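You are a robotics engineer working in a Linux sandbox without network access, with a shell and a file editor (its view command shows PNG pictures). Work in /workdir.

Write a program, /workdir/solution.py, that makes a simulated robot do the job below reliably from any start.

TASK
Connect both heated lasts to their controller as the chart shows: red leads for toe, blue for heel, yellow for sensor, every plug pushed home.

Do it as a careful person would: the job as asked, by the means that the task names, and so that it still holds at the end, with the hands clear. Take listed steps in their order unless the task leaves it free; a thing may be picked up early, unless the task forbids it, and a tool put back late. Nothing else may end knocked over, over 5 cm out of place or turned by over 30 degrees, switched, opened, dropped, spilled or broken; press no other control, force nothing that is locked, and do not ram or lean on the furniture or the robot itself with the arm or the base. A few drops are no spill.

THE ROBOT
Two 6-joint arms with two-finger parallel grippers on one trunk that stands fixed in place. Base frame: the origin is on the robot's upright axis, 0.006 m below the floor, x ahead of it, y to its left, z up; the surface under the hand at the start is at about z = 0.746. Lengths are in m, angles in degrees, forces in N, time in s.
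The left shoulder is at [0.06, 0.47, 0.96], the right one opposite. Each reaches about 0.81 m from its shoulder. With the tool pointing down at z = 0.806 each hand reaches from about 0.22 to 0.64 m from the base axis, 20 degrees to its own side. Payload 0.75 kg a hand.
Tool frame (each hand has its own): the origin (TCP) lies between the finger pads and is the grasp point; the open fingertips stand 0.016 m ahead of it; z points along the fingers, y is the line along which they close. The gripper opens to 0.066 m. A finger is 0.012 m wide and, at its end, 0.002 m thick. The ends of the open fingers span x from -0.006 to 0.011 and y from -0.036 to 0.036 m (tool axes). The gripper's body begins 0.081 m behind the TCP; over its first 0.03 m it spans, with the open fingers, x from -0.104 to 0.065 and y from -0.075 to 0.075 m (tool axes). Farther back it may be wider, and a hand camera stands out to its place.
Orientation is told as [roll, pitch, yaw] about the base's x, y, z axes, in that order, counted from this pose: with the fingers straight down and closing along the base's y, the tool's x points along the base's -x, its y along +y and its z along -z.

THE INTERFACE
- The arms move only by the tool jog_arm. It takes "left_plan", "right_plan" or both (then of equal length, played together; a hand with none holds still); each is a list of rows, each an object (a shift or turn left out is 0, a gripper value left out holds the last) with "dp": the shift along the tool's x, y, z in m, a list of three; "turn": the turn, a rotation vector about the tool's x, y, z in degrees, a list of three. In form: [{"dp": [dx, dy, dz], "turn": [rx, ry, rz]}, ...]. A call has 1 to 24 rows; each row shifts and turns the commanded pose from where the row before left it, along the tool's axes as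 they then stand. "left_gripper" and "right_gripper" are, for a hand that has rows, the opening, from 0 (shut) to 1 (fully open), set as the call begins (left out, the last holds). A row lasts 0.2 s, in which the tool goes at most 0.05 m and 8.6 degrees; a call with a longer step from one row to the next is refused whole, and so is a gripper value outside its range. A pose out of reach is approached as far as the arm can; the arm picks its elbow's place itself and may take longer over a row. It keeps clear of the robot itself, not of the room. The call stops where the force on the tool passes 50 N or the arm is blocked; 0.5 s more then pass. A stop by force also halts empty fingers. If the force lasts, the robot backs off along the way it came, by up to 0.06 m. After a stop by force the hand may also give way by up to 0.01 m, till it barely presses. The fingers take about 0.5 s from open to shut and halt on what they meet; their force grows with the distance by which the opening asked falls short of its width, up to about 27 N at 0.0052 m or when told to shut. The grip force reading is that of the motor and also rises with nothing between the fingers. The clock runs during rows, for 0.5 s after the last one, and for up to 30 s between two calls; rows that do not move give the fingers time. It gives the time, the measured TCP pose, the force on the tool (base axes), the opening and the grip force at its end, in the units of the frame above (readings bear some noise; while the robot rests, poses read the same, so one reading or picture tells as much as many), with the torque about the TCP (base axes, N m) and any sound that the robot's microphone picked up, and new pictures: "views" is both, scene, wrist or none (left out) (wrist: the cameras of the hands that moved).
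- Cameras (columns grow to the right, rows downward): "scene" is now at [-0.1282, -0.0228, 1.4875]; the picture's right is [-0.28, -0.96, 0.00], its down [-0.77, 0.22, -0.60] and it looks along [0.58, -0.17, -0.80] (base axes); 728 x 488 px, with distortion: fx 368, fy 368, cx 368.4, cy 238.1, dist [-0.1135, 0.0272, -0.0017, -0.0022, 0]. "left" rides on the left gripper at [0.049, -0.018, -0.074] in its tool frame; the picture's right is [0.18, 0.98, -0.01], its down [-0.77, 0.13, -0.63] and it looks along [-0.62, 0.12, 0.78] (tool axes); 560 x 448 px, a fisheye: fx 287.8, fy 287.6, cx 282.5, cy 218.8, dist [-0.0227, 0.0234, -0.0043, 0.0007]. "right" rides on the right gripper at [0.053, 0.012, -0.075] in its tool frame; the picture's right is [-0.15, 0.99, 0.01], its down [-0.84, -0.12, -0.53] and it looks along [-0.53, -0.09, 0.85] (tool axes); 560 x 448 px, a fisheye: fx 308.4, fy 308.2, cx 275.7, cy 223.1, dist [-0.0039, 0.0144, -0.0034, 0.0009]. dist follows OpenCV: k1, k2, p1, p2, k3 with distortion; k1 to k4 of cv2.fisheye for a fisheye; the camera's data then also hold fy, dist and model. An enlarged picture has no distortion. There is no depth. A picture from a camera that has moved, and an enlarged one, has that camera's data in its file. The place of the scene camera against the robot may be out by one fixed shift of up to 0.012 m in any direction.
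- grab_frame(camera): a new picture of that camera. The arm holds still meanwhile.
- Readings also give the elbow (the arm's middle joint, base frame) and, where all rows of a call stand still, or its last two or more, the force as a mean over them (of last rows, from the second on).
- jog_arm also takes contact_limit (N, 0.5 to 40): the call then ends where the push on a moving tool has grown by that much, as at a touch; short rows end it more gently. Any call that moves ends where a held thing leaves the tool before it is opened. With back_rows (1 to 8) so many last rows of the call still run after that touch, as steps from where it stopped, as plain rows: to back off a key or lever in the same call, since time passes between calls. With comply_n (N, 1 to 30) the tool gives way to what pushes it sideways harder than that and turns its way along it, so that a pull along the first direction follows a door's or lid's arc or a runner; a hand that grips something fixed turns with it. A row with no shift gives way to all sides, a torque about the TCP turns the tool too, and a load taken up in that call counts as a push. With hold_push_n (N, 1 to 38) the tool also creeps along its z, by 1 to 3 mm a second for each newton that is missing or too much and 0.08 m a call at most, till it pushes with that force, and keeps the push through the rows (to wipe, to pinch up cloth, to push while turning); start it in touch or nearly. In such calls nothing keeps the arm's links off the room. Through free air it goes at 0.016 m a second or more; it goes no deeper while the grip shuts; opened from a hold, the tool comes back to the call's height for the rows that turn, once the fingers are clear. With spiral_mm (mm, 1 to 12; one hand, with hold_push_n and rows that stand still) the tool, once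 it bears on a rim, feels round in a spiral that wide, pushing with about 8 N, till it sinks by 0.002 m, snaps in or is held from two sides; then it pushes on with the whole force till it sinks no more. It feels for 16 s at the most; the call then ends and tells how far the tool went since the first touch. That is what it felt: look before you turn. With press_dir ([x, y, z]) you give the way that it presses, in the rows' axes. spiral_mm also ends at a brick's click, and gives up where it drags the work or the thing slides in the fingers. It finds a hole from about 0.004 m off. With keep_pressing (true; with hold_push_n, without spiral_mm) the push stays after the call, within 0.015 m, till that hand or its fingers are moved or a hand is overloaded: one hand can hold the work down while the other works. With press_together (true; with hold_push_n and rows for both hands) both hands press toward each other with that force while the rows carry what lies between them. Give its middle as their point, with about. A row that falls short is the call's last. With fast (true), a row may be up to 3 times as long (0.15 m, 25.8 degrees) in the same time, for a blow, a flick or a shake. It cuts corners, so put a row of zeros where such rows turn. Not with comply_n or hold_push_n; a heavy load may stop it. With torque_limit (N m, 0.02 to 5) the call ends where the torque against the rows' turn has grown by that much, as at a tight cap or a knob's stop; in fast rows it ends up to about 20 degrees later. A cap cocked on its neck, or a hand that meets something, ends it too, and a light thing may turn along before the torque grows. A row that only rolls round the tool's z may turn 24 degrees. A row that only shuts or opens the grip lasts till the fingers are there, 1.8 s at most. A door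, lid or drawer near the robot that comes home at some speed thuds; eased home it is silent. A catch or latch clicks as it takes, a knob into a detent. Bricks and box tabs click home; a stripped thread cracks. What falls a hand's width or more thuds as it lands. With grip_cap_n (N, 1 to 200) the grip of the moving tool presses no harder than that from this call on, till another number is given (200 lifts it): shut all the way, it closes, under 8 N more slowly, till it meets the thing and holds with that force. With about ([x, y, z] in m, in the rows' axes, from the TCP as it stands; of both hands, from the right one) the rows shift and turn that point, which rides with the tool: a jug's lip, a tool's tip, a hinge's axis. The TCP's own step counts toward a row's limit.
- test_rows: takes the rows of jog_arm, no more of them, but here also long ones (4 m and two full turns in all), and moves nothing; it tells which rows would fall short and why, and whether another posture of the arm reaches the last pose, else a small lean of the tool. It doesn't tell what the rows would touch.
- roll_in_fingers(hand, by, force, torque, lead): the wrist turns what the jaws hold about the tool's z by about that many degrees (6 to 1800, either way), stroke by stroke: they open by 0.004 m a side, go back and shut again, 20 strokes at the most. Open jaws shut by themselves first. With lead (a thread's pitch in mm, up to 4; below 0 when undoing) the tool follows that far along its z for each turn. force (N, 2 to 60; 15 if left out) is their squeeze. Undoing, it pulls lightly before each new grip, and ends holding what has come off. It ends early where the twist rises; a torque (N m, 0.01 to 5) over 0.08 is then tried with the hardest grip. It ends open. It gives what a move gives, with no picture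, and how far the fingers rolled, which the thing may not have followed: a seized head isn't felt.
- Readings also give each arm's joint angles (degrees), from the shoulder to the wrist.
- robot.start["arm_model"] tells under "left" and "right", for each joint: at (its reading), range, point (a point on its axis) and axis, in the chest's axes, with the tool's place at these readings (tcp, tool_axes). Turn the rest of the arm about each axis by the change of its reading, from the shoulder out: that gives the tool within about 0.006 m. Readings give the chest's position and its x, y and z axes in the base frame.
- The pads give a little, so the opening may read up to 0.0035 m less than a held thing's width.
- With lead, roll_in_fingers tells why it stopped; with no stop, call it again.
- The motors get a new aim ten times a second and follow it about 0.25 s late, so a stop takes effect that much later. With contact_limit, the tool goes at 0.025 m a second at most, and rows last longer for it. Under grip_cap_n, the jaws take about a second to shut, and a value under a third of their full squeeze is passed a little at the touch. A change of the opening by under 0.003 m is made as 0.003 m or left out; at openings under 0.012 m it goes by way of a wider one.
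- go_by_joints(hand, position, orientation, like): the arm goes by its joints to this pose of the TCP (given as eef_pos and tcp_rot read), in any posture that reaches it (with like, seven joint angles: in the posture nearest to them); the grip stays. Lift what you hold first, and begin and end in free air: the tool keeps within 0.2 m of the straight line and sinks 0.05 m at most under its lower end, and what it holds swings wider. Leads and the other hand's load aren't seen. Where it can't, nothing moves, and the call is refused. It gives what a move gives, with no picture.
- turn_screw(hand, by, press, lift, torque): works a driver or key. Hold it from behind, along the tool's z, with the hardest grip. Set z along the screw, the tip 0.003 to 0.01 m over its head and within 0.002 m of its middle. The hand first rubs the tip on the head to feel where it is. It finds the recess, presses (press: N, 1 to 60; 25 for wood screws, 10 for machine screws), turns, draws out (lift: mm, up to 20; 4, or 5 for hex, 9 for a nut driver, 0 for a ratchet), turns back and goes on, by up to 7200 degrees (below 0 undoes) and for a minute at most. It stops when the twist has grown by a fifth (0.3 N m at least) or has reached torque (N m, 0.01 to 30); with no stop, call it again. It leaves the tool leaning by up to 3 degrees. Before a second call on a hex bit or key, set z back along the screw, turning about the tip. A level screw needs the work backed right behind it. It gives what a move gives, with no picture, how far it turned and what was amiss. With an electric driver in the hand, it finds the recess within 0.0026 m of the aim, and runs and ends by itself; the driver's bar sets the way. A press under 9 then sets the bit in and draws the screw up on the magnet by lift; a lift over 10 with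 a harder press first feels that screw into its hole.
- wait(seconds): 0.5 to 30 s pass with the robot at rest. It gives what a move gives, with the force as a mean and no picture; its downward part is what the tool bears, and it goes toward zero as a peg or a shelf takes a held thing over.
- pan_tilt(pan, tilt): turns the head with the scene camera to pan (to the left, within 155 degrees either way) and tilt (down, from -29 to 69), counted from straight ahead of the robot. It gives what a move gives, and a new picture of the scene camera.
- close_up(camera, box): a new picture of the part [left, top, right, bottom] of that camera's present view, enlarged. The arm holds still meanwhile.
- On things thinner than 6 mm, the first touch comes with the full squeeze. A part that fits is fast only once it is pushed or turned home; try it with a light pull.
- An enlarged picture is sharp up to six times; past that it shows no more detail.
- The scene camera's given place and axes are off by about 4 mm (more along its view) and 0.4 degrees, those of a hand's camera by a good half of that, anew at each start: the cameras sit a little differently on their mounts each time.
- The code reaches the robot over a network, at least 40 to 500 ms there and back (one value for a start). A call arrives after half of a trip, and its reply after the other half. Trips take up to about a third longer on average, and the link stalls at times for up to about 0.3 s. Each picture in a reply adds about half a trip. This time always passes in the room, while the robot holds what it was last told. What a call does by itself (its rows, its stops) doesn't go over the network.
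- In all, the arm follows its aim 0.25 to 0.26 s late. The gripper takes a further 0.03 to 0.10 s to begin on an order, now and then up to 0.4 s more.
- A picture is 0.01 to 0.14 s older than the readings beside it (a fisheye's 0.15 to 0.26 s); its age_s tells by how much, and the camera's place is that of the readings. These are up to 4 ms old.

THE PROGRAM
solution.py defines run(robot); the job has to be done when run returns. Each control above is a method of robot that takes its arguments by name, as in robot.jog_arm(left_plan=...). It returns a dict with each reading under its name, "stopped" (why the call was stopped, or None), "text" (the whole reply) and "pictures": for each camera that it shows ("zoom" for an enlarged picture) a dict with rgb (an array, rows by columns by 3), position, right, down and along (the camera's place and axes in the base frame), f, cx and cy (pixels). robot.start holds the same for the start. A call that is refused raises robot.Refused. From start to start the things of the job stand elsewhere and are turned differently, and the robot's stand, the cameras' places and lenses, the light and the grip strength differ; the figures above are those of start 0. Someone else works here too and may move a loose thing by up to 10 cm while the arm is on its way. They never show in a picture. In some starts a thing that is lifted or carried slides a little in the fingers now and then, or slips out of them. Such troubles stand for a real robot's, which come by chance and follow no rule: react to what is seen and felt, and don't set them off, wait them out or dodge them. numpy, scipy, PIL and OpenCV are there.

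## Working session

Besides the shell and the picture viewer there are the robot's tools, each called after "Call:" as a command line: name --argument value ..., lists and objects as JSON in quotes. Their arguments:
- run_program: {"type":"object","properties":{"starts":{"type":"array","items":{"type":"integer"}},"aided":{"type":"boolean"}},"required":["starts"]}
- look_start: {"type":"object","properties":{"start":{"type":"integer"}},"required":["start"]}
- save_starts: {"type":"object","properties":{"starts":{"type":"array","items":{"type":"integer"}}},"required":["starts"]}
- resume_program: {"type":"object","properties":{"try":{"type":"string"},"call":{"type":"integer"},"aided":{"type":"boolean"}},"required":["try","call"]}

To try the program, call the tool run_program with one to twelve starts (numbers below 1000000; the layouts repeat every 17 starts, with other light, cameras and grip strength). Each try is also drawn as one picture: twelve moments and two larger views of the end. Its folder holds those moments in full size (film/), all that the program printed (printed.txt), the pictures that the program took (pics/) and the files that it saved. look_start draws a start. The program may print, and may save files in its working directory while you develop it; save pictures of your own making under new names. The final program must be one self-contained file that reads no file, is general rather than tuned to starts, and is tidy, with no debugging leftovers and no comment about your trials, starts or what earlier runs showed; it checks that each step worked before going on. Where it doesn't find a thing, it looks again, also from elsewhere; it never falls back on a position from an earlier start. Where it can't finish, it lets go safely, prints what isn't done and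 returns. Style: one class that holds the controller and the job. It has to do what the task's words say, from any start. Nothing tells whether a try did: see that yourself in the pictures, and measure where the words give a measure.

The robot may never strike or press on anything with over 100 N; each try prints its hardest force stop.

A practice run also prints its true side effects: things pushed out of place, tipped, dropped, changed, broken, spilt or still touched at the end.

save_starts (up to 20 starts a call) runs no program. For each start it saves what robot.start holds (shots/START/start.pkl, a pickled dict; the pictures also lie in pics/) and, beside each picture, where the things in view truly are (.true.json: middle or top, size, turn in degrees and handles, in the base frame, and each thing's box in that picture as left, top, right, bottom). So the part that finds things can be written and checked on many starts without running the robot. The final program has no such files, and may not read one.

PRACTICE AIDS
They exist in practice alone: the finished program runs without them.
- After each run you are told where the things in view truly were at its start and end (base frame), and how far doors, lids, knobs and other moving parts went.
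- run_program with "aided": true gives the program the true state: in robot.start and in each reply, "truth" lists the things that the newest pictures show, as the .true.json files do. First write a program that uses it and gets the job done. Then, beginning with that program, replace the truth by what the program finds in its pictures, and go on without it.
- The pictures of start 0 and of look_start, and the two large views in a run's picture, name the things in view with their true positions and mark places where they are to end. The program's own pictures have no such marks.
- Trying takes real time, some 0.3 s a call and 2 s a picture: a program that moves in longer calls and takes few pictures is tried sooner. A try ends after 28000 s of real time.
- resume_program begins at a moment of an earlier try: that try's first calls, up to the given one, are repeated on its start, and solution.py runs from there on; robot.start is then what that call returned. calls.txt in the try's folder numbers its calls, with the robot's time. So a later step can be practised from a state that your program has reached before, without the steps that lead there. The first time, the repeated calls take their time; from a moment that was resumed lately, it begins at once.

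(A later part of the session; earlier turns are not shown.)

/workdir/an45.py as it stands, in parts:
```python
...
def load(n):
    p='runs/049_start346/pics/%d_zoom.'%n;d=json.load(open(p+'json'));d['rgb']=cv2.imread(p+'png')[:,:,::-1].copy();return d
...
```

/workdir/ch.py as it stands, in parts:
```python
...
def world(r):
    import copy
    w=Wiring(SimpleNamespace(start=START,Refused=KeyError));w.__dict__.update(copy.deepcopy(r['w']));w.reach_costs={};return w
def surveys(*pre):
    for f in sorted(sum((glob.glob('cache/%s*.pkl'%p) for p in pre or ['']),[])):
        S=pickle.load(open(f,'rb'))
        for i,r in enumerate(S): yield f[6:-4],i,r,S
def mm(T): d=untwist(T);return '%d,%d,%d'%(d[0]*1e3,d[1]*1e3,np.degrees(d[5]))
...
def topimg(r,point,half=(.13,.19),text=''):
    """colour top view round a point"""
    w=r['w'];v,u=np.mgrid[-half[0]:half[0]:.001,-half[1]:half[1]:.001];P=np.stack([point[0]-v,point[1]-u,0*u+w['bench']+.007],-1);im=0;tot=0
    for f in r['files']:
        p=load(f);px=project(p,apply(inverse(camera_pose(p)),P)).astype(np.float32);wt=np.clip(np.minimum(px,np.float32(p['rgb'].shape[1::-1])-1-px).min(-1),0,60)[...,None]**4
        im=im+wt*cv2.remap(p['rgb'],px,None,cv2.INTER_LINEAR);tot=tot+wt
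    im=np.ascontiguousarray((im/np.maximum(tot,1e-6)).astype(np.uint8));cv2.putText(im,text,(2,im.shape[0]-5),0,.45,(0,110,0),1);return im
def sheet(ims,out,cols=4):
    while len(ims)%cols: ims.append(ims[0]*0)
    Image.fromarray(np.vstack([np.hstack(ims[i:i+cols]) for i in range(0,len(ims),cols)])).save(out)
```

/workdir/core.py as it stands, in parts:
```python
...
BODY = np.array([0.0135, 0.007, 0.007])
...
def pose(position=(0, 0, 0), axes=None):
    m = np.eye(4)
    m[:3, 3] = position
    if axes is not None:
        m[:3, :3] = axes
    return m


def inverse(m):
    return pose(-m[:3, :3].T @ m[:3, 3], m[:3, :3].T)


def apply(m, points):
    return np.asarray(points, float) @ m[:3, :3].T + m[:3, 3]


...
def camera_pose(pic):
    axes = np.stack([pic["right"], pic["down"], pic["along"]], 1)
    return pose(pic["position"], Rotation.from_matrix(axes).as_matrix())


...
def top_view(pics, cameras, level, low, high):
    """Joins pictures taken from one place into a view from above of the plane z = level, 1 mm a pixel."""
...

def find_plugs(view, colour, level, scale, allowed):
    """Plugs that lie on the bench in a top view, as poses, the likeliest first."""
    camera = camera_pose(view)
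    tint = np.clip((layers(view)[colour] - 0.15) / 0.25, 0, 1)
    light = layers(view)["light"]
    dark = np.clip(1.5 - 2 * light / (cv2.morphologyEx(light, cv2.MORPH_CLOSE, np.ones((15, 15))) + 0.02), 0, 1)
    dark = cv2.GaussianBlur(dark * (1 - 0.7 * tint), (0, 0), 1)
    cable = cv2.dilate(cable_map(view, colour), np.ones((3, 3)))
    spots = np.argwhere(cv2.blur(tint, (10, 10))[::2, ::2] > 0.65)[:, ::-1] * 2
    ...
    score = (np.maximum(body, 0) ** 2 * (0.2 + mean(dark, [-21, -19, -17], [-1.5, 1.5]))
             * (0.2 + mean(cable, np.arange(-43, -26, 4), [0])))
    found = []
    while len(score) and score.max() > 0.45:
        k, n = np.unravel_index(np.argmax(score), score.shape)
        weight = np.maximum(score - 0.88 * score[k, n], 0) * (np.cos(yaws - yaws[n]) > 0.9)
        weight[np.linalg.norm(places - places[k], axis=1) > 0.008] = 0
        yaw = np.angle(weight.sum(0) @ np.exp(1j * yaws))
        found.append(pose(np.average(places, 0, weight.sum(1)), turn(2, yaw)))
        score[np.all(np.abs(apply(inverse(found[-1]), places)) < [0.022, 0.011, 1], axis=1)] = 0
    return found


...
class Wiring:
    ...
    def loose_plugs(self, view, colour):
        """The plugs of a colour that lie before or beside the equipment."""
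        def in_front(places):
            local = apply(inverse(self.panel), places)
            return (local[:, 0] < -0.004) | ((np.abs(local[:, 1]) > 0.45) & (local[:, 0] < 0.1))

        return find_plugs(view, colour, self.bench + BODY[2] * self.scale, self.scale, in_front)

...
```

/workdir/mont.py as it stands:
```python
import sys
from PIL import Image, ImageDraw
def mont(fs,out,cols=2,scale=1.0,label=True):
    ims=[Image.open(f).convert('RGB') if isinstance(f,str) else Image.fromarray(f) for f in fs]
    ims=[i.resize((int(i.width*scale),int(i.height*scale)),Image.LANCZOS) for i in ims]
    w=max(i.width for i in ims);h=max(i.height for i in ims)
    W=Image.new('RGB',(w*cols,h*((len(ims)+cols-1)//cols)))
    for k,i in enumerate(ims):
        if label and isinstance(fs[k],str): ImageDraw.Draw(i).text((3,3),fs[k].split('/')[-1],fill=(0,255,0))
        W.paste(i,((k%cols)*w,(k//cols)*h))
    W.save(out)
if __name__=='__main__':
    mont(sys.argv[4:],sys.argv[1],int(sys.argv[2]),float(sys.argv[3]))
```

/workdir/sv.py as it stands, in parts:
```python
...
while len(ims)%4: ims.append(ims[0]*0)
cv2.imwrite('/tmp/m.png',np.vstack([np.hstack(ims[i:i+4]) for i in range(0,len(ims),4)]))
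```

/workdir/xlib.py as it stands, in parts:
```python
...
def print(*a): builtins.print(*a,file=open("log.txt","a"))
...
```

```bash
cd /workdir && sed -n 1098,1465p solution.py
```

```text
            raise RuntimeError(f"the {hand} hand's camera did not find the sockets")

    def socket_pose(self, socket):
        """The pose of a plug that is home in that socket."""
        return self.panel @ pose([-BODY[0] * self.scale, self.row[socket], 0])

    def loose_plugs(self, view, colour):
        """The plugs of a colour that lie before or beside the equipment."""
        def in_front(places):
            local = apply(inverse(self.panel), places)
            return (local[:, 0] < -0.004) | ((np.abs(local[:, 1]) > 0.45) & (local[:, 0] < 0.1))

        return find_plugs(view, colour, self.bench + BODY[2] * self.scale, self.scale, in_front)

    def hand_view(self, hand, place, reach):
        level = self.bench + BODY[2] * self.scale
        return top_view([self.picture(hand)], [self.camera(hand)], level, place - reach, place + reach)

    def check_sockets(self, pics):
        """Sees which of the plugs put in are still there, and which has come loose if one was heard to."""
        bare, seen = set(), {}
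        for pic in pics:
            for k, pixel in ring_marks(pic):
                spot = on_plane(inverse(self.panel) @ camera_pose(pic), rays(pic, pixel), 0)[0]
                bare |= {n for n in range(k, 12, 3) if np.hypot(spot[1] - self.row[n], spot[2]) < 0.004}
        for socket in self.filled:
            views = [(pic, inverse(camera_pose(pic)) @ self.socket_pose(socket)) for pic in pics]
            pic, plug = min(views, key=lambda v: abs(project(v[0], v[1][:3, 3])[0] - v[0]["rgb"].shape[1] / 2))
            out = standoff(pic, COLOURS[socket % 3], plug, self.scale)
            if out is not None and socket not in bare:
                seen[socket] = out
            elif out is None and socket in bare & self.home:
                self.home.remove(socket)
                self.sounds["pop"] -= 1
        moved = sorted(self.home, key=lambda socket: self.filled[socket] - seen.get(socket, 1))
        self.home = set(moved[max(self.sounds.pop("pop", 0), 0):])
        self.filled = {n: seen.get(n, out) for n, out in self.filled.items() if n in seen or n in self.home}
        self.reach_costs = {}

    def survey(self, thorough):
        """The leads as they lie now; if thorough, the hands also look where the head cannot."""
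        pics = self.bench_pictures()
        self.check_sockets(pics)
        view = top_view(pics, [camera_pose(pic) for pic in pics], self.bench + BODY[2] * self.scale,
                        (0.14, -0.68), (0.72, 0.62))
        plugs = {colour: self.loose_plugs(view, colour) for colour in COLOURS}
        leads = self.join_ends(view, plugs)
        if thorough:
            self.search(plugs, [lead.course[-1] for lead in leads if not lead.ends[1].seen])
            leads = self.join_ends(view, plugs)
        self.clutter = other_things(view, leads, self.bench, self.panel)
        return leads

    def search(self, plugs, hints):
        """Adds the plugs that the hands' cameras find, first where the cables lead and then along the bench."""
        for along in [apply(inverse(self.panel), hint)[1] for hint in hints] + [0.35, 0.1, -0.1, -0.35]:
            if sum(map(len, plugs.values())) + len(self.filled) >= 12:
                return
            x, y, _ = apply(self.panel, [-0.2, along, 0])
            hand = HANDS[int(y < 0)]
            tool = pose([np.clip(x, 0.27, 0.42), y, self.bench + 0.19], turn(1, 0.45) @ FINGERS_DOWN)
            if np.isfinite(self.posture_cost(hand, tool)):
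                with contextlib.suppress(*self.setbacks):
                    self.travel(hand, tool, FULL_OPENING)
                view = self.hand_view(hand, tool[:3, 3], 0.2)
                for colour, known in plugs.items():
                    known += [plug for plug in self.loose_plugs(view, colour)
                              if all(np.linalg.norm((plug - other)[:3, 3]) > 0.018 for other in known)]
                self.withdraw(hand)

    def join_ends(self, view, plugs):
        """Pairs loose plugs and filled sockets into leads by following the cables; a hidden end is guessed."""
        leads, eye = [], view["position"]
        for k, colour in enumerate(COLOURS):
            ends = [SimpleNamespace(plug=plug, socket=None, seen=True, start=cable_start(plug, self.scale))
                    for plug in plugs[colour]]
            for socket in set(self.filled) & set(range(k, 12, 3)):
                plug = self.socket_pose(socket)
                shown = pose(eye + (plug[:3, 3] - eye) * view["f"] / 1000 / (eye[2] - plug[2, 3]), plug[:3, :3])
                ends.append(SimpleNamespace(plug=plug, socket=socket, seen=True, start=cable_start(shown, self.scale)))
            for pair, trace in pair_ends(view, colour, ends):
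                course = lift_course(trace, pair, eye, self.bench)
                shown = sample(cable_map(view, colour), project(view, apply(inverse(camera_pose(view)), course)))
                if len(pair) == 1:
                    guess = pose(course[-1], turn(2, np.angle(trace[-1] - trace[-8]))) @ pose([0.022, 0, 0.0025])
                    pair.append(SimpleNamespace(plug=guess, socket=None, seen=False))
                leads.append(SimpleNamespace(colour=colour, ends=pair, course=course,
                                             shown=ndimage.uniform_filter1d(shown, 5) > 0.6))
        return leads

    # ------------------------------------------------------------ planning

    def posture_cost(self, hand, tool, opening=OPENING, give=0.0):
        """How awkward a pose of the tool is; infinite if it is out of reach or touches something."""
        spare = spare_reach(self.true_shoulder(hand), apply(tool, [0, 0, -HAND]))
        if spare + give < 0.003:
            return np.inf
        points = apply(tool, hand_points(opening))
        body, finger_room = points[:-FINGER_POINTS], self.clearance(points[-FINGER_POINTS:])
        room = min(self.clearance(body), finger_room + 0.004)
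        q = np.degrees(self.joints_for(hand, tool))
        twisted = max(abs(q[3]), abs(q[5]))
        if (finger_room < 0 or room + give < 0.005 or body[:, 2].min() + 2 * give < self.bench + 0.018
                or twisted > 168 + 2000 * give or not 10 < q[4] < 122):
            return np.inf
        return (max(1 - spare / 0.02, 0) ** 2 * 2 + max(1 - room / 0.015, 0) * 1.5
                + max(twisted - 155, 0) / 10 + max(22 - q[4], 0) / 12)

    def best_roll(self, hand, socket, held, give=0.0):
        """The cost and the roll about the pin with which a plug held so is best put in."""
        lever = self.row[socket] - apply(inverse(self.panel), self.arms[hand].shoulder)[1]
        options = []
        for roll in np.sign(lever) * np.radians([0, 10, 20, 28, 35, 42]):
            tool = self.socket_pose(socket) @ pose(axes=turn(0, roll)) @ inverse(held)
            cost = max(self.posture_cost(hand, pose(-self.panel[:3, 0] * back) @ tool, 0.016, give)
                       for back in (0.002, 0.045))
            options.append((cost + (roll / 0.6) ** 2 + 4 * max(abs(lever) - 0.35, 0), roll))
        return min(options)

    @staticmethod
    def crowding(tool, things):
        """The cost of what the hand would touch or, worse, catch between its fingers."""
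        things = things[things[:, 2] > apply(tool, hand_points(OPENING))[:, 2].min()]
        local = apply(inverse(tool), things[:, :3])
        depth = np.clip(FINGERTIP - local[:, 2], 0, None)
        aside = np.maximum(np.abs(local[:, 0]) - 0.006 - 0.3 * depth, local[:, 2] - FINGERTIP)
        beyond = np.abs(local[:, 1]) - OPENING / 2
        touched = np.minimum(np.maximum(aside, beyond - 0.002 - 0.32 * depth), box_clearance(local[:, None], PALM))
        costs = np.maximum(things[:, 3] * ease(1 - touched / 0.004), 9 * ease(1 - np.maximum(aside, beyond) / 0.004))
        return np.max(costs, initial=0)

    def grasp_cost(self, hand, tool, things):
        """The cost of coming down to a grasp among these things."""
        cost = 0
        for up in (0, 0.012, 0.03):
            cost = max(cost, self.posture_cost(hand, pose(up * way_up(tool)) @ tool))
            if not np.isfinite(cost):
                return cost
        return cost + self.crowding(tool, things)

    def repeats(self, kind, handle):
        """The cost of trying a kind of step at a place where it has been tried before."""
        return 3 * sum(step.kind == kind and np.linalg.norm((step.handle - handle)[:3, 3]) < 0.015
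                       for step in self.tried)

    def tries(self, kind, socket, hands=HANDS):
        return sum(step.kind == kind and step.socket == socket and step.hand in hands for step in self.tried)

    def plan_direct(self, plug, course, socket, things, ways=((0, 0.0015), (-10, 0.0005), (10, 0.0005), (0, 0.0055))):
        """The cheapest hand and grasp that take a plug from where it lies straight into its socket.

        A wrist never turns the pin past its own shoulder; going the other way round would loop the cable.
        """
        best, wound = SimpleNamespace(cost=np.inf), wound_heading(plug, course, socket)
        loops = {hand: abs(wound - heading(plug[:3, 3] - self.arms[hand].shoulder)) > np.pi for hand in HANDS}
        for hand, lean in itertools.product(HANDS, (15, 20, 25, 30, 35, 40, 44)):
            if (hand, lean, socket) not in self.reach_costs:
                held = inverse(grip_pose(np.radians(lean), 0, 0.0015, self.scale))
                self.reach_costs[hand, lean, socket] = self.best_roll(hand, socket, held)[0] + ((lean - 32) / 20) ** 2
            for roll, above in ways:
                cost = self.reach_costs[hand, lean, socket] + 6 * loops[hand] + abs(roll) / 10 + 1.2 * (above > 0.002)
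                if cost < best.cost:
                    grasp = grip_pose(*np.radians([lean, roll]), above, self.scale)
                    cost += sum(step.socket == socket and np.allclose(step.grasp, grasp) for step in self.tried)
                    cost += self.grasp_cost(hand, plug @ grasp, things)
                    if cost < best.cost:
                        best = SimpleNamespace(cost=cost, hand=hand, handle=plug, grasp=grasp)
        return best

    def any_grasps(self, handle, things, rolls, heights):
        """Per hand and way round, the cheapest grasp of a plug or cable, and that grasp unrolled."""
        grasps = {}
        for hand, flip, lean, roll, above in itertools.product(HANDS, (0, np.pi), (-15, 0, 15, 30, 42), rolls, heights):
            cost = (roll / 25) ** 2 + 60 * above + flip / 6 + abs(lean - 15) / 80
            least = grasps.get((hand, flip), (np.inf,))[0]
            if cost < least and (roll == 0 or above < 0.002):
                grasp, unrolled = (pose(axes=turn(2, flip)) @ grip_pose(*np.radians([lean, r]), above, self.scale)
                                   for r in (roll, 0))
                cost += self.grasp_cost(hand, handle @ grasp, things)
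                if cost < least:
                    grasps[hand, flip] = (cost, hand, grasp, unrolled)
        return list(grasps.values())

    def astray(self, point, socket):
        """The cost of leaving a plug far from its socket or among the other last's leads."""
        y, goal = apply(inverse(self.panel), point)[1], self.row[socket]
        return 8 * max(abs(y - goal) - 0.08, 0) + 20 * max(-y * np.sign(goal), 0)

    def overboard(self, course, shift, socket):
        """The cost of moving a free lead's end by so much that its stiff cable may push the other off the bench."""
        before, after = (np.maximum([BENCH_FRONT + 0.03 - x, -y - BENCH_SIDE], 0)
                         for x, y, _ in apply(inverse(self.panel), [course[-1], course[-1] + shift]))
        return 0 if partner(socket) in self.filled else 60 * np.maximum(after - before, 0).sum()

    def free_spots(self, near, things):
        """Places on the bench round a point, each with the cost of what lies there."""
        middle = apply(inverse(self.panel), near)[1]
        for x, y in itertools.product((-0.09, -0.125, -0.16, -0.2), middle + np.arange(-0.24, 0.25, 0.04)):
            spot = apply(self.panel, [x, y, (BODY[2] - SOCKET_HEIGHT) * self.scale])
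            if abs(y) < BENCH_SIDE - 0.06:
                gaps = np.linalg.norm(things[:, :2] - spot[:2], axis=1)
                yield spot, np.max(things[:, 3] * (2 - gaps / 0.02), initial=0) + 4 * np.linalg.norm(spot - near)

    def plan_transfer(self, handle, grasps, places, best):
        """The cheapest of these grasps and places, unless the best plan so far is cheaper."""
        for (first, hand, grasp, unrolled), (second, place) in itertools.product(grasps, places):
            if first + second < best.cost:
                swing = self.joints_for(hand, place @ unrolled) - self.joints_for(hand, handle @ grasp)
                cost = first + second + self.posture_cost(hand, place @ unrolled) + 0.3 * swing[5] ** 2
                if cost < best.cost:
                    best = SimpleNamespace(cost=cost, hand=hand, handle=handle, grasp=grasp, place=place)
        return best

    def plan_shift(self, plug, course, socket, things):
        """A grasp and a free place from which an awkwardly lying plug can then be taken properly."""
        places = []
        for (spot, cost), veer in itertools.product(self.free_spots(plug[:3, 3], things), (0, -0.8, 0.8)):
            outward, span = spot - course[len(course) // 2], np.linalg.norm(spot - course[-1])
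            place = pose(spot, turn(2, heading(outward) + veer))
            if partner(socket) not in self.filled or span < CABLE - 0.03:
                cost += (1.5 + 0.5 * abs(veer) + 10 * max(0.17 - span, 0) + self.astray(spot, socket)
                         + self.overboard(course, spot - plug[:3, 3], socket))
                places.append((cost + self.plan_direct(place, course, socket, things, [(0, 0.0015)]).cost, place))
        grasps = self.any_grasps(plug, things, (0, -12, 12, -22, 22, -32, 32), (0.001, 0.0055))
        return self.plan_transfer(plug, grasps, places, SimpleNamespace(cost=np.inf))

    def plan_drag(self, plug, course, holds, socket, things):
        """A grasp of the cable and a place to pull it to, for a plug that cannot be taken where it lies."""
        best = SimpleNamespace(cost=np.inf)
        things = things[cdist(things[:, :3], course).min(1) > 1e-6]
        flat = np.flatnonzero(holds & (course[:, 2] < self.bench + 0.007))
        snags = (cdist(course[:, :2], things[:, :2]).min(1, initial=1) < 0.005) & (partner(socket) in self.filled)
        for n in flat[(flat >= 5) & (flat < len(course) - 12)][:36:5]:
            ahead, tail = course[n - 3] - course[n + 3], np.linalg.norm(plug[:3, 3] - course[n])
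            handle = pose([*course[n, :2], self.bench + BODY[2] * self.scale], turn(2, heading(ahead)))
            grasps, places = self.any_grasps(handle, things, [0], [-0.001]), []
            for spot, cost in self.free_spots(course[n], things) if grasps else ():
                trail = plug[:3, 3] - spot
                slack = (len(course) - n) * TRACE_STEP - np.linalg.norm(spot - course[-1])
                if np.linalg.norm(trail) > tail + 0.035 and (partner(socket) not in self.filled or slack > 0.025):
                    place = pose(spot, turn(2, heading(trail)))
                    dragged = place @ pose([tail, 0, 0])
                    cost += (2.5 + self.repeats("drag", handle) + 8 * tail + self.astray(dragged[:3, 3], socket)
                             + 15 * abs((inverse(self.panel) @ dragged)[0, 3] + 0.13) + 3 * snags[n:-12].any()
                             + self.overboard(course, spot - course[n], socket))
                    if cost < best.cost:
                        then = self.plan_direct(dragged, course, socket, things, [(0, 0.0015)])
                        places.append((cost + min(then.cost, 4) / 2, place))
            best = self.plan_transfer(handle, grasps, places, best)
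        return best

    def plan_regrip(self, socket):
        """A grasp of a plug that is in its socket."""
        out, plans = self.filled.pop(socket), []
        plug = self.socket_pose(socket) @ pose([-out, 0, 0], turn(0, self.rolls[socket]))
        for hand, lean in itertools.product(HANDS, (20, 25, 30, 35, 40, 44)):
            grasp = grip_pose(np.radians(lean), 0, 0.0015, self.scale)
            cost = (min(self.posture_cost(hand, plug @ grasp, give=0.003), 8) + ((lean - 32) / 20) ** 2
                    + np.linalg.norm(plug[:3, 3] - self.arms[hand].shoulder) + self.tries("press", socket, [hand]) / 5)
            plans.append(SimpleNamespace(cost=cost, hand=hand, handle=plug, grasp=grasp, kind="press", socket=socket))
        self.filled[socket] = out
        return min(plans, key=lambda plan: plan.cost)

    def trailing_ways(self, step, socket, things):
        """Ways of the tool that lift a held lead and trail it down toward a socket, each with its cost."""
        near = [-0.19, self.row[socket] + 0.27 * np.sign(socket - partner(socket)), 0]
        for (spot, cost), share in itertools.product(self.free_spots(apply(self.panel, near), things), (0.8, 0.4, 0)):
            x, y, z = apply(inverse(self.panel), spot)
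            dx, dy = -0.14 - x, self.row[socket] - y
            way = [self.panel @ pose([x + t * dx, y + t * dy, z + height], turn(2, share * np.arctan2(dy, dx)))
                   @ step.grasp for t, height in ((0.5, 0.17), (0.2, CABLE + 0.05), (0.6, 0.25), (0.95, 0.11))]
            cost += 20 * np.hypot(x - near[0], y - near[1]) + 5 * (0.8 - share)
            yield (cost + sum(self.posture_cost(step.hand, tool) for tool in way)) / 3, way

    def plan_lift(self, socket, things):
        """A grasp of a begun lead's first plug, and a way that lifts the lead and ends at one of its two sockets."""
        first = partner(socket)
        if first not in self.filled or self.tries("lift", first) + self.tries("lift", socket) >= MOST_LIFTS:
            return SimpleNamespace(cost=np.inf)
        step = self.plan_regrip(first)
        goals = {first: 0, socket: self.best_roll(step.hand, socket, inverse(step.grasp))[0] / 3}
        cost, step.way, step.socket = min(((cost + extra, way, goal) for goal, extra in goals.items()
                                           for cost, way in self.trailing_ways(step, goal, things)),
                                          key=lambda option: option[0])
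        failures = self.tries("drag", socket) + max(self.attempts[socket] - 2, 0)
        step.cost += cost + max(10 - 2.5 * failures, 4) + self.repeats("lift", step.handle)
        step.source = first
        return step

    def sockets_for(self, lead, leads):
        """Each loose end of a lead with the socket that the chart gives it."""
        def left_of(item):
            return apply(inverse(self.panel), item)[..., 1].mean()

        loose = sorted((end for end in lead.ends if end.socket is None), key=lambda end: -left_of(end.plug[:3, 3]))
        filled = [end.socket for end in lead.ends if end.socket is not None]
        if filled:
            return [(end, partner(filled[0])) for end in loose if partner(filled[0]) not in self.filled]
        k = COLOURS.index(lead.colour)
        free = [(n, n + 3) for n in (k, k + 6) if not {n, n + 3} & set(self.filled)]
        others = [left_of(other.course) for other in leads if other.colour == lead.colour and other is not lead]
        return list(zip(loose, free[0 if left_of(lead.course) > np.mean(others or [0]) else -1])) if free else []

    def waiting_ends(self, leads):
        """The loose ends with their sockets, each with a delay for moving it and a further one for plugging it in.

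        A begun lead comes first, then the one nearest the sockets. A socket waits while another
        plug lies under it, since that plug could no longer be reached. A lead's far end waits
        while its near end lies close to the sockets, since the cable would push that one closer.
        """
        places = [(end, apply(inverse(self.panel), end.plug[:3, 3]))
                  for lead in leads for end in lead.ends if end.socket is None and end.seen]
        under = [(end, y) for end, (x, y, _) in places if x > -0.07]
        for lead in leads:
            depths = np.minimum(-apply(inverse(self.panel), lead.course)[:, 0], 0.15)
            nearest = min(0.15, *(-apply(inverse(self.panel), end.plug[:3, 3])[0] for end in lead.ends))
            begun = any(end.socket is not None for end in lead.ends)
            close = [end for end in lead.ends if any(other is end for other, _ in under)]
            for end, socket in self.sockets_for(lead, leads):
                delay = 50 * (nearest + depths.mean()) + 0.7 * (3 <= socket < 9) + 4 * (not lead.ends[1].seen)
                delay = (-6 if begun else delay) + 1.5 * self.attempts[socket]
                wait = 24 * any(other is not end and abs(y - self.row[socket]) < 0.07 for other, y in under)
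                if not any(other is end for other in close):
                    delay, wait = delay + max(wait, 8 * len(close)), 0
                if self.attempts[socket] < MOST_ATTEMPTS:
                    yield delay, wait, lead, end, socket

    def endangers(self, step, lead):
        """Whether a step comes close to a free lead that hangs over the bench's edge and could slide off."""
        return (all(end.socket is None and end.plug is not step.handle for end in lead.ends)
                and apply(inverse(self.panel), lead.course)[:, 0].min() < BENCH_FRONT - 0.005
                and cdist(lead_points(lead, None)[:, :3], [step.handle[:3, 3]]).min() < 0.025)

    def choose(self, leads):
        """The next step: press a plug that is not home, else move a loose end, first that of an endangered lead."""
        for socket in set(self.filled) - self.home:
            if self.tries("press", socket) < MOST_PRESSES:
                return self.plan_regrip(socket)
        options = sorted(self.waiting_ends(leads), key=lambda option: option[0])
        step = self.cheapest(options, leads)
        urgent = [option for option in options if step and self.endangers(step, option[2])]
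        return self.cheapest(urgent, leads) or step

    def cheapest(self, options, leads):
        """The cheapest move of one of these waiting ends."""
        best, least = None, np.inf
        for delay, wait, lead, end, socket in options:
            things = np.concatenate([self.clutter] + [lead_points(other, end) for other in leads])
            order = slice(None, None, 1 if end is lead.ends[0] else -1)
            course = lead.course[order]
            hooks = penned(np.r_[[end.plug[:3, 3]], course], socket, leads)
            holds = lead.shown[order] & ~hooks[1:]
            planners = (("direct", 0, lambda: self.plan_direct(end.plug, course, socket, things)),
                        ("shift", 2.5, lambda: self.plan_shift(end.plug, course, socket, things)),
                        ("drag", 4, lambda: self.plan_drag(end.plug, course, holds, socket, things)),
                        ("lift", 4, lambda: self.plan_lift(socket, things)))
            for kind, floor, planner in planners if end.seen else planners[2:]:
                handicap = (delay + wait * (kind == "direct") + 12 * (hooks[0] and kind in ("direct", "shift"))
                            + self.repeats(kind, end.plug))
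                if handicap + floor < least:
                    step = planner()
                    if handicap + step.cost < least:
                        step.kind, step.socket = kind, step.socket if kind == "lift" else socket
                        best, least = step, handicap + step.cost
        return best

    # ------------------------------------------------------------ handling the leads
```

```bash
cd /workdir && sed -n 1465,1815p solution.py
```

```text
    def sight_plug(self, step, plug, reach):
        """Measures a plug anew with the hand's camera."""
        camera, colour = self.camera(step.hand), COLOURS[step.socket % 3]
        pic = self.look_at(step.hand, apply(inverse(self.tool(step.hand)), plug[:3, 3]))
        best, most = None, 0.4
        for yaw, roll in np.radians([(0, 0), (-18, 0), (18, 0), (0, -30), (0, 30)]):
            guess = inverse(camera) @ plug @ pose(axes=turn(2, yaw) @ turn(0, roll))
            guess = seek_plug(pic, colour, guess, self.scale, reach)
            found, share = fit_plug(pic, colour, guess, self.scale, [0.006, 0.006, 0.006, 0.25, 0.1, 0.12])
            if share > most:
                best, most = camera @ found, share
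            if most > 0.75:
                break
        if best is None:
            raise RuntimeError("the plug is not where it was")
        return best

    def sight_held(self, step):
        """Measures how the plug sits in the fingers; gives the picture and what plug and finger hide in it."""
        hand, colour = step.hand, COLOURS[step.socket % 3]
        arm, mount, opening = self.arms[hand], self.mount(hand), self.state[f"{hand}_opening"]
        if not self.holds_plug(hand):
            raise RuntimeError("the plug is not in the fingers")
        pic = self.look_at(hand, arm.held[:3, 3])
        finger = near_finger(pic, mount, opening + PAD_GIVE)
        hidden = mask(pic, [finger], 8)
        best, most = None, 0.4
        for pitch, reach in ((0, 0), (0, 0.012), (-0.25, 0.012), (0.25, 0.012), (-0.5, 0.012), (0.5, 0.012)):
            guess = inverse(mount) @ arm.held @ pose(axes=turn(1, pitch))
            if reach:
                guess = seek_plug(pic, colour, guess, self.scale, reach)
            guess = inverse(mount) @ squared(mount @ guess)[0] @ pose(axes=turn(0, arm.cant))
            found, share = fit_plug(pic, colour, guess, self.scale, [0.005, 0.0007, 0.005, 0.05, 0.1, 0.012], hidden)
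            if share > most:
                best, most = mount @ found, share + 0.02
            if most > 0.8:
                break
        if best is None:
            raise RuntimeError("the plug is not seen in the fingers")
        arm.cant = squared(best)[1]
        arm.held = best @ pose(axes=turn(0, -arm.cant))
        outlines = [pixels for _, pixels in plug_outlines(pic, inverse(mount) @ best, self.scale)]
        return pic, mask(pic, [finger, *outlines], 5)

    def sight_socket(self, step, mouth, near):
        """Measures the held plug and the socket's mouth in one picture."""
        pic, hidden = self.sight_held(step)
        middle = [0, self.row[step.socket], 0]
        camera = pose(middle) @ inverse(mouth) @ self.camera(step.hand)
        if not near:
            camera = seek_rings(pic, camera, self.row, self.scale, 0.008, hidden)
        sigma = [0.00005 if near else 0.0005, 0.003, 0.003, 0.001, 0.001, 0.001]
        camera, shares = fit_rings(pic, camera, self.row, self.scale, middle, sigma, hidden=hidden)
        return self.camera(step.hand) @ inverse(camera) @ pose(middle) if shares[step.socket] > 0.15 else mouth

    def close_on(self, hand, plug):
        """Shuts the fingers and checks by their opening that they hold the plug and nothing else."""
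        arm = self.arms[hand]
        arm.held, cant = squared(inverse(self.tool(hand)) @ plug)
        extra = self.pinch(hand) + PAD_GIVE - 2 * BODY[1] * self.scale
        on_edges = 2 * (BODY[1] - BODY_ROUND) * (abs(np.cos(cant)) + abs(np.sin(cant)) - 1)
        arm.cant = cant if extra > max(on_edges / 2, 0.0007) else 0
        if not -0.002 < extra < on_edges + 0.0018:
            raise RuntimeError("the fingers did not close on the plug's sides")

    def take_plug(self, step):
        """Homes in on a lying plug, takes it by its sides and lifts it."""
        hand, plug, leeway = step.hand, step.handle, 0

        def over(height):
            """The tool above the grasp, turned from the plug's lie toward the planned one by up to leeway."""
            dip = np.clip(-np.arcsin(plug[2, 0]), 0, 0.4)
            lying = levelled(plug) @ pose(axes=turn(1, dip * (dip > 0.08)))
            skew = np.clip(untwist(inverse(lying) @ step.handle), -leeway, leeway) * [0, 0, 0, 1, 1, 1]
            tool = lying @ twist(skew) @ step.grasp
            return pose(height * way_up(tool)) @ tool

        def aside():
            return abs(apply(inverse(self.tool(hand)), over(0)[:3, 3])[1])

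        def look(reach):
            """Measures the plug anew and checks that the hand can come down on it."""
            nonlocal plug, leeway
            plug = self.sight_plug(step, plug, reach)
            while not all(np.isfinite(self.posture_cost(hand, over(up), give=0.004)) for up in (0.002, 0.008, 0.014)):
                leeway += 0.05
                if leeway > MOST_SKEW:
                    raise RuntimeError("the plug lies out of reach")

        self.travel(hand, over(0.04), OPENING)
        look(0.018)
        self.move(hand, over(0.015))
        look(0.008)
        if aside() > 0.003:
            self.move(hand, over(0.013))
        self.move(hand, over(0), learn=False)
        if aside() > 0.0025 or np.linalg.norm((over(0) - self.tool(hand))[:3, 3]) > 0.0035:
            self.move(hand, over(0), learn=False)
        self.close_on(hand, plug)
        self.move(hand, pose(-0.008 * plug[:3, 0]) @ over(0.04), learn=False)
        self.sight_held(step)

    def take_cable(self, step):
        """Pinches a cable, which may lie on the bench or stand in a loop above it, and lifts it."""
        hand, middle, tool = step.hand, step.handle[:3, 3], step.handle @ step.grasp
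        self.travel(hand, pose([0, 0, 0.055]) @ tool, OPENING)
        pic = self.look_at(hand, apply(inverse(self.tool(hand)), middle), 0.45)
        shift = seek_cable(pic, COLOURS[step.socket % 3], self.camera(hand), step.handle,
                           np.array(self.lenses["scene"]["position"]))
        if shift is None or not np.isfinite(self.posture_cost(hand, pose(shift) @ tool, give=0.006)):
            raise RuntimeError("the cable is not where it was")
        pinch = pose([*shift[:2], max(shift[2] - 0.008, -0.0015)]) @ tool
        self.follow(hand, [pose([0, 0, 0.02]) @ pinch, pinch], 0.4, learn=False)
        self.arms[hand].held = inverse(step.grasp)
        if not SHUT < self.pinch(hand) < 3 * CABLE_RADIUS:
            raise RuntimeError("the fingers did not close on the cable")
        self.move(hand, pose([*shift[:2], 0.035]) @ tool, learn=False)

    def anchor(self, socket):
        """Where the cable for this socket is held by its other plug, if that is in."""
        return apply(self.socket_pose(partner(socket)), [-0.03, 0, 0]) if partner(socket) in self.filled else None

    def put_down(self, step, place):
        """Lays what the hand holds on the bench and lets go."""
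        tool = place @ inverse(self.arms[step.hand].held)
        tool = pose([0, 0, max(self.bench + 0.002 - apply(tool, hand_points(OPENING))[:, 2].min(), 0.001)]) @ tool
        self.travel(step.hand, pose([0, 0, 0.035]) @ tool, anchor=self.anchor(step.socket))
        self.move(step.hand, tool, learn=False)
        self.let_go(step.hand)

    def let_go(self, hand):
        """Opens the fingers a little and draws them back and up."""
        self.grip(hand, OPENING)
        self.arms[hand].held = None
        tool = self.tool(hand)
        self.follow(hand, [pose(length * way_out(tool)) @ tool for length in (0.02, 0.04, 0.06)], 0.4, learn=False)

    def plug_in(self, step):
        """Brings the held plug's pin to its socket by sight and pushes it in.

        The soft arm gives downward and away from its shoulder as the pin touches, so the aim
        allows for that; after a miss it moves away from where the pin stood.
        """
        hand, socket, arm = step.hand, step.socket, self.arms[step.hand]
        cost, roll = self.best_roll(hand, socket, arm.held, give=0.003)
        if not np.isfinite(cost):
            raise RuntimeError("the plug sits badly in the fingers")
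        pin = PIN[COLOURS[socket % 3]] * self.scale
        tip = pose([BODY[0] * self.scale + pin, 0, 0])
        mouth = self.panel @ pose([0, self.row[socket], 0])
        allowance = np.array([0, 0.0004 * np.sign(arm.shoulder[1]), 0.0005])

        def before(gap):
            return mouth @ pose(allowance - [gap, 0, 0], turn(0, roll)) @ inverse(arm.held @ tip)

        def offset():
            return (inverse(mouth) @ self.tool(hand) @ arm.held @ tip)[:3, 3]

        def futile():
            """Whether the pin stands on the socket's rim or the fingers have slid along the plug."""
            return not 0.0012 < offset()[0] < pin + 0.0045

        def lookout():
            return before(0.03) @ pose([0, 0.5 * self.mount(hand)[1, 3], 0])

        self.travel(hand, lookout(), anchor=self.anchor(socket))
        for _ in range(6):
            mouth = self.sight_socket(step, mouth, near=False)
            for gap in (0.02, 0.013):
                self.move(hand, before(gap))
            mouth = self.sight_socket(step, mouth, near=True)
            for gap in (0.008, 0.003):
                self.move(hand, before(gap))
            aside = np.linalg.norm((offset() - allowance)[1:])
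            if aside > 0.01:
                raise RuntimeError("the hand is held back")
            if aside < 0.002:
                self.move(hand, before(-0.004), learn=False)
                if self.push_home(step, before(0)[:3, :3], futile) or offset()[0] > 0.0045:
                    self.filled[socket], self.rolls[socket] = 0.0, roll
                    self.let_go(hand)
                    return
                allowance = np.clip(allowance - 0.0004 * unit(offset() * [0, 1, 1]), -0.0012, 0.0012)
            self.move(hand, pose(-0.015 * mouth[:3, 0]) @ self.tool(hand), learn=False)
            self.move(hand, lookout(), learn=False)
        raise RuntimeError("the pin did not go in")

    def regrip(self, step):
        """Grips a plug that is in its socket."""
        hand, plug = step.hand, step.handle

        def behind(length):
            tool = pose(plug[:3, 3], step.handle[:3, :3]) @ step.grasp
            return pose(length * way_out(tool)) @ tool

        self.travel(hand, behind(0.05), OPENING)
        self.move(hand, behind(0.025))
        plug = self.sight_plug(step, plug, 0.006)
        for length in (0.012, 0):
            self.move(hand, behind(length))
        try:
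            self.close_on(hand, plug)
        except self.setbacks:
            self.let_go(hand)
            raise

    def press_in(self, step):
        """Pushes home a plug that is only partly in its socket."""
        self.regrip(step)
        tool = self.tool(step.hand)
        self.push_home(step, (step.handle @ step.grasp)[:3, :3],
                       lambda: not -0.004 < (self.tool(step.hand) - tool)[:3, 3] @ self.panel[:3, 0] < 0.014)
        self.filled[step.socket] = 0.0
        self.let_go(step.hand)

    def lift_lead(self, step):
        """Pulls a plug out again and lifts its lead clear of whatever the loose end lies under."""
        hand, arm, inward = step.hand, self.arms[step.hand], self.panel[:3, 0]
        self.regrip(step)
        out = self.tool(hand)[:3, 3] @ inward - 0.016
        with contextlib.suppress(*self.setbacks):
            for force in range(5, 30, 3):
                if self.tool(hand)[:3, 3] @ inward > out:
                    self.push(hand, -force * inward, arm.held[:3, 3], (step.handle @ step.grasp)[:3, :3])
            self.relax(hand)
        if self.tool(hand)[:3, 3] @ inward > out or not self.holds_plug(hand):
            self.let_go(hand)
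            raise RuntimeError("the plug did not come out")
        self.sounds["pop"] -= step.source in self.home
        self.home.discard(step.source)
        del self.filled[step.source]
        for tool in step.way:
            self.travel(hand, tool)

    def push_home(self, step, axes, futile):
        """Pushes harder step by step, at last with a wiggle, until the plug is heard to snap in.

        Once the arm has been stopped at some force, the pushes stay below that.
        """
        hand, most = step.hand, np.inf
        self.sounds["snap"] = 0
        ramp = [(force, 0, 0) for force in (6, 11, 15, 19, 23)]
        wiggle = [(force, *rock) for force in (21, 26, 32) for rock in ((0, 2), (0, -2), (2, 0), (-2, 0), (0, 0))]
        for force, pitch, yaw in ramp + wiggle:
            rocked = turn(1, np.radians(pitch)) @ turn(2, np.radians(yaw)) @ axes
            try:
                self.push(hand, min(force, most) * self.panel[:3, 0], self.arms[hand].held[:3, 3], rocked)
            except self.setbacks:
                most = min(force, most) - 3
            if self.sounds["snap"] or futile() or not self.holds_plug(hand) or most < 15:
                break
        with contextlib.suppress(*self.setbacks):
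            self.relax(hand)
        if self.sounds["snap"]:
            self.home.add(step.socket)
        return step.socket in self.home

    # ------------------------------------------------------------ the whole job

    def recover(self, step):
        """After a setback, lays down what the hand still holds."""
        hand, arm = step.hand, self.arms[step.hand]
        if arm.held is None or self.state[f"{hand}_opening"] < SHUT:
            return
        plug = self.tool(hand) @ arm.held
        x, _, z = apply(inverse(self.panel), plug[:3, 3])
        if plug[2, 3] > self.bench + 0.02:
            if x > -0.045:
                self.move(hand, pose(-0.03 * self.panel[:3, 0]) @ self.tool(hand), learn=False)
            shift = [min(-0.1 - x, 0), 0, (BODY[2] - SOCKET_HEIGHT) * self.scale - z]
            self.put_down(step, pose(self.panel[:3, :3] @ shift) @ levelled(plug))

    def shed(self, hand):
        """Shuts and opens the raised fingers until they shut on nothing, since a cable may cling to one."""
        roomy = self.clearance(apply(self.tool(hand), hand_points(FULL_OPENING))) > 0.003
        for _ in range(10):
            with contextlib.suppress(*self.setbacks):
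                self.grip(hand, 0)
                empty = self.state[f"{hand}_opening"] < SHUT
                self.grip(hand, FULL_OPENING if roomy and not empty else OPENING)
                if empty:
                    return

    def withdraw(self, hand, from_cable=False):
        """Lets go and parks the hand; if it is stopped on the way, it frees its fingers and rises a little."""
        for attempt in range(4):
            with contextlib.suppress(*self.setbacks):
                if attempt:
                    self.shed(hand)
                if self.arms[hand].held is not None or attempt:
                    self.let_go(hand)
                if from_cable:
                    self.shed(hand)
                return self.park(hand)
        raise RuntimeError(f"the {hand} hand could not be drawn clear")

    def carry_out(self, step):
        """Takes one step and leaves the hand empty and parked, whether the step worked or not."""
        self.attempts[step.socket] += 1
        self.tried.append(step)
        try:
            if step.kind == "press":
                self.press_in(step)
            elif step.kind in ("direct", "lift"):
                (self.take_plug if step.kind == "direct" else self.lift_lead)(step)
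                self.plug_in(step)
            else:
                (self.take_plug if step.kind == "shift" else self.take_cable)(step)
                self.put_down(step, step.place)
        except self.setbacks:
            with contextlib.suppress(*self.setbacks):
                self.recover(step)
        self.withdraw(step.hand, from_cable=step.kind == "drag")

    def prepare(self):
        for hand in HANDS:
            self.park(hand)
        self.find_panel()
        for hand in HANDS:
            self.calibrate(hand)

    def connect(self):
        """Looks, takes one step and looks again, until every plug is home or no step is left."""
        thorough = False
        while True:
            leads = self.survey(thorough)
            step = self.choose(leads)
            if len(self.home) == 12 or (step is None and thorough):
                return
            if step is not None:
                self.carry_out(step)
            thorough = step is None or step.kind == "drag"

    def work(self):
        """Does the job and prints how far it got."""
        try:
            self.prepare()
            self.connect()
        except self.setbacks as trouble:
            print(f"Stopped: {trouble}.")
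        for socket in sorted(set(range(12)) - self.home):
            fault = "is not pushed home" if socket in self.filled else "is not in"
            print(f"Not done: the {COLOURS[socket % 3]} plug for the {GROUPS[socket // 3]} {fault}.")
        if len(self.home) == 12:
            print("All twelve plugs are home.")


def run(robot):
    Wiring(robot).work()
```

```bash
cd /workdir && cat > r392b.py <<'E'
from ch import *
import core,inspect
src=inspect.getsource(core.find_plugs).replace('> 0.45','> 0.05').replace('found.append(pose(','SC.append(score[k,n]);found.append(pose(')
core.SC=[];exec(src.replace('def find_plugs','def fp'),core.__dict__)
ims=[]
for name,i,r,S in surveys('069_start392'):
    if i<7: continue
    w=world(r);pics=[load(f) for f in r['files']]
    view=top_view(pics,[camera_pose(p) for p in pics],w.bench+BODY[2]*w.scale,(0.14,-0.68),(0.72,0.62))
    core.SC.clear();keep=core.find_plugs;core.find_plugs=core.fp
    P=w.loose_plugs(view,'blue');core.find_plugs=keep
    print(i,[(mm(inverse(w.panel)@p),round(float(s),2)) for p,s in zip(P,core.SC)])
    if i in(7,8,9,10,13,14,15,16): ims.append(topimg(r,apply(w.panel,[-.16,.19,0]),(.17,.19),str(i)))
sheet(ims,'/tmp/m.png')
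E
python r392b.py; ls runs/069_start392/pics | tail -22 | grep png
```

```text
7 [('-189,12,-87', 1.19), ('-258,352,92', 0.94)]
8 [('-241,297,112', 1.27), ('-4,163,78', 0.97), ('-10,127,-97', 0.23)]
9 [('-30,151,34', 0.88)]
10 [('-50,154,47', 0.8)]
11 [('-50,154,47', 0.81), ('-20,-282,-167', 0.11)]
12 [('-50,154,48', 0.82), ('-18,-283,-177', 0.07), ('-24,-78,24', 0.05)]
13 [('-96,183,28', 0.82), ('-20,-282,-167', 0.11), ('-24,-78,24', 0.05)]
14 [('-94,189,24', 0.81), ('-18,-283,-179', 0.07), ('-24,-78,24', 0.05)]
15 [('-82,190,12', 0.36), ('-20,-282,-167', 0.11), ('-24,-78,24', 0.05)]
16 [('-82,190,12', 0.36), ('-20,-282,-167', 0.11), ('-24,-78,24', 0.05)]
482_zoom.png
496_zoom.png
497_zoom.png
498_zoom.png
499_zoom.png
500_zoom.png
501_zoom.png
503_left.png
507_left.png
512_right.png
516_right.png
```

View /tmp/m.png

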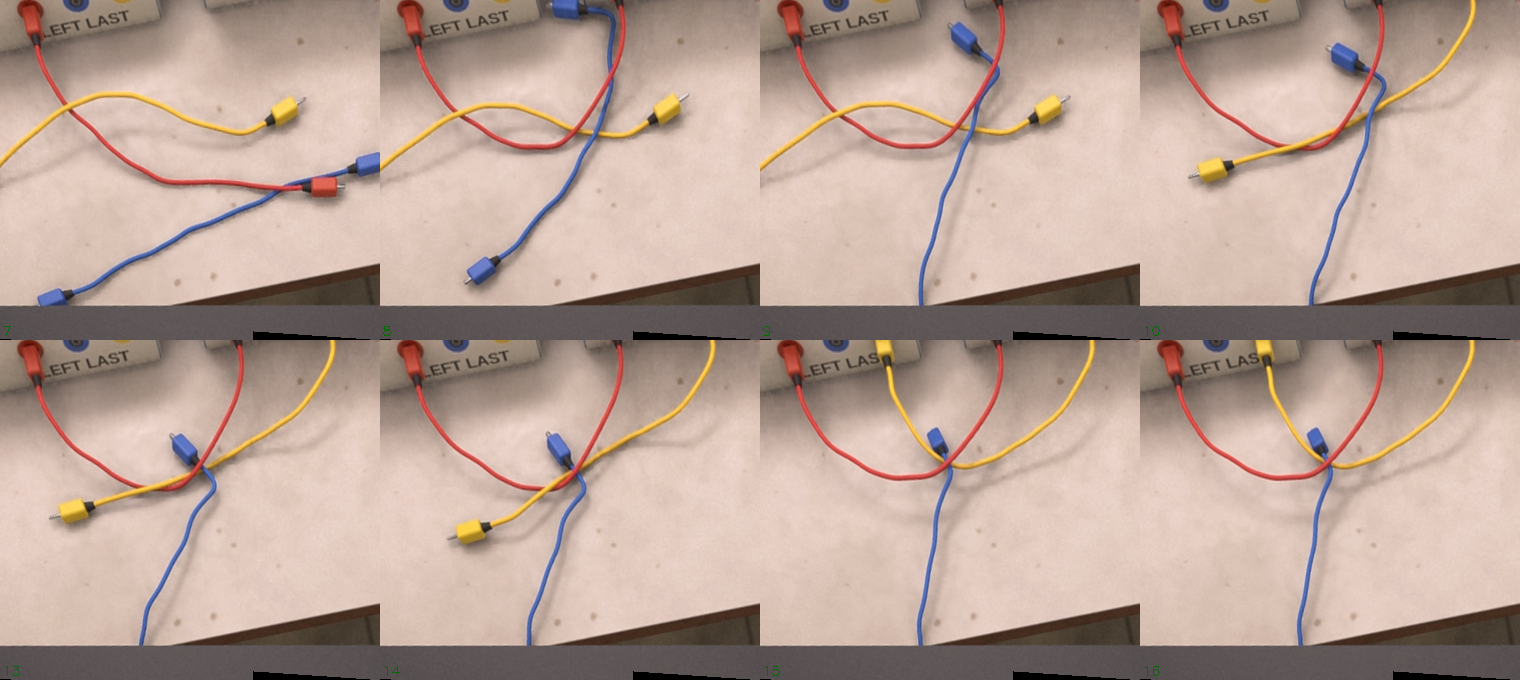

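```bash
cd /workdir && R=runs/069_start392; ls $R/pics | grep png | awk -F_ '$1>245 && $1<292' | tr '\n' ' '; sed -n 206,252p $R/calls.txt | cut -c1-150; python mont.py /tmp/m.png 4 0.52 $(ls $R/pics/*.png | awk -F'[/_]' '$(NF-1)>245 && $(NF-1)<275')
```

```text
248_zoom.png 251_zoom.png 255_zoom.png 258_zoom.png 262_zoom.png 275_zoom.png 276_zoom.png 277_zoom.png 279_zoom.png 206 413.0 s close_up
207 413.3 s close_up
208 413.5 s close_up
209 419.0 s jog_arm
210 422.9 s jog_arm
211 423.0 s close_up
212 425.6 s jog_arm
213 425.8 s close_up
214 428.1 s jog_arm
215 434.4 s jog_arm
216 437.1 s jog_arm
217 437.3 s close_up
218 441.9 s jog_arm
219 446.0 s jog_arm
220 446.1 s close_up
221 448.5 s jog_arm
222 450.6 s jog_arm
223 450.8 s close_up
224 453.0 s jog_arm
225 455.1 s jog_arm
226 457.1 s jog_arm
227 458.6 s jog_arm
228 460.1 s jog_arm
229 461.6 s jog_arm
230 463.3 s jog_arm
231 465.1 s jog_arm
232 468.2 s jog_arm
233 473.9 s jog_arm
234 474.8 s go_by_joints
235 475.0 s close_up
236 475.3 s close_up
237 475.5 s close_up
238 484.7 s jog_arm
239 484.8 s close_up
240 487.8 s jog_arm
241 489.5 s jog_arm
242 492.0 s jog_arm
243 495.7 s jog_arm
244 498.2 s jog_arm
245 500.7 s jog_arm
246 503.8 s jog_arm
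247 505.4 s jog_arm
248 507.1 s jog_arm
249 512.5 s jog_arm
250 513.4 s go_by_joints
251 513.6 s close_up
252 513.9 s close_up
```

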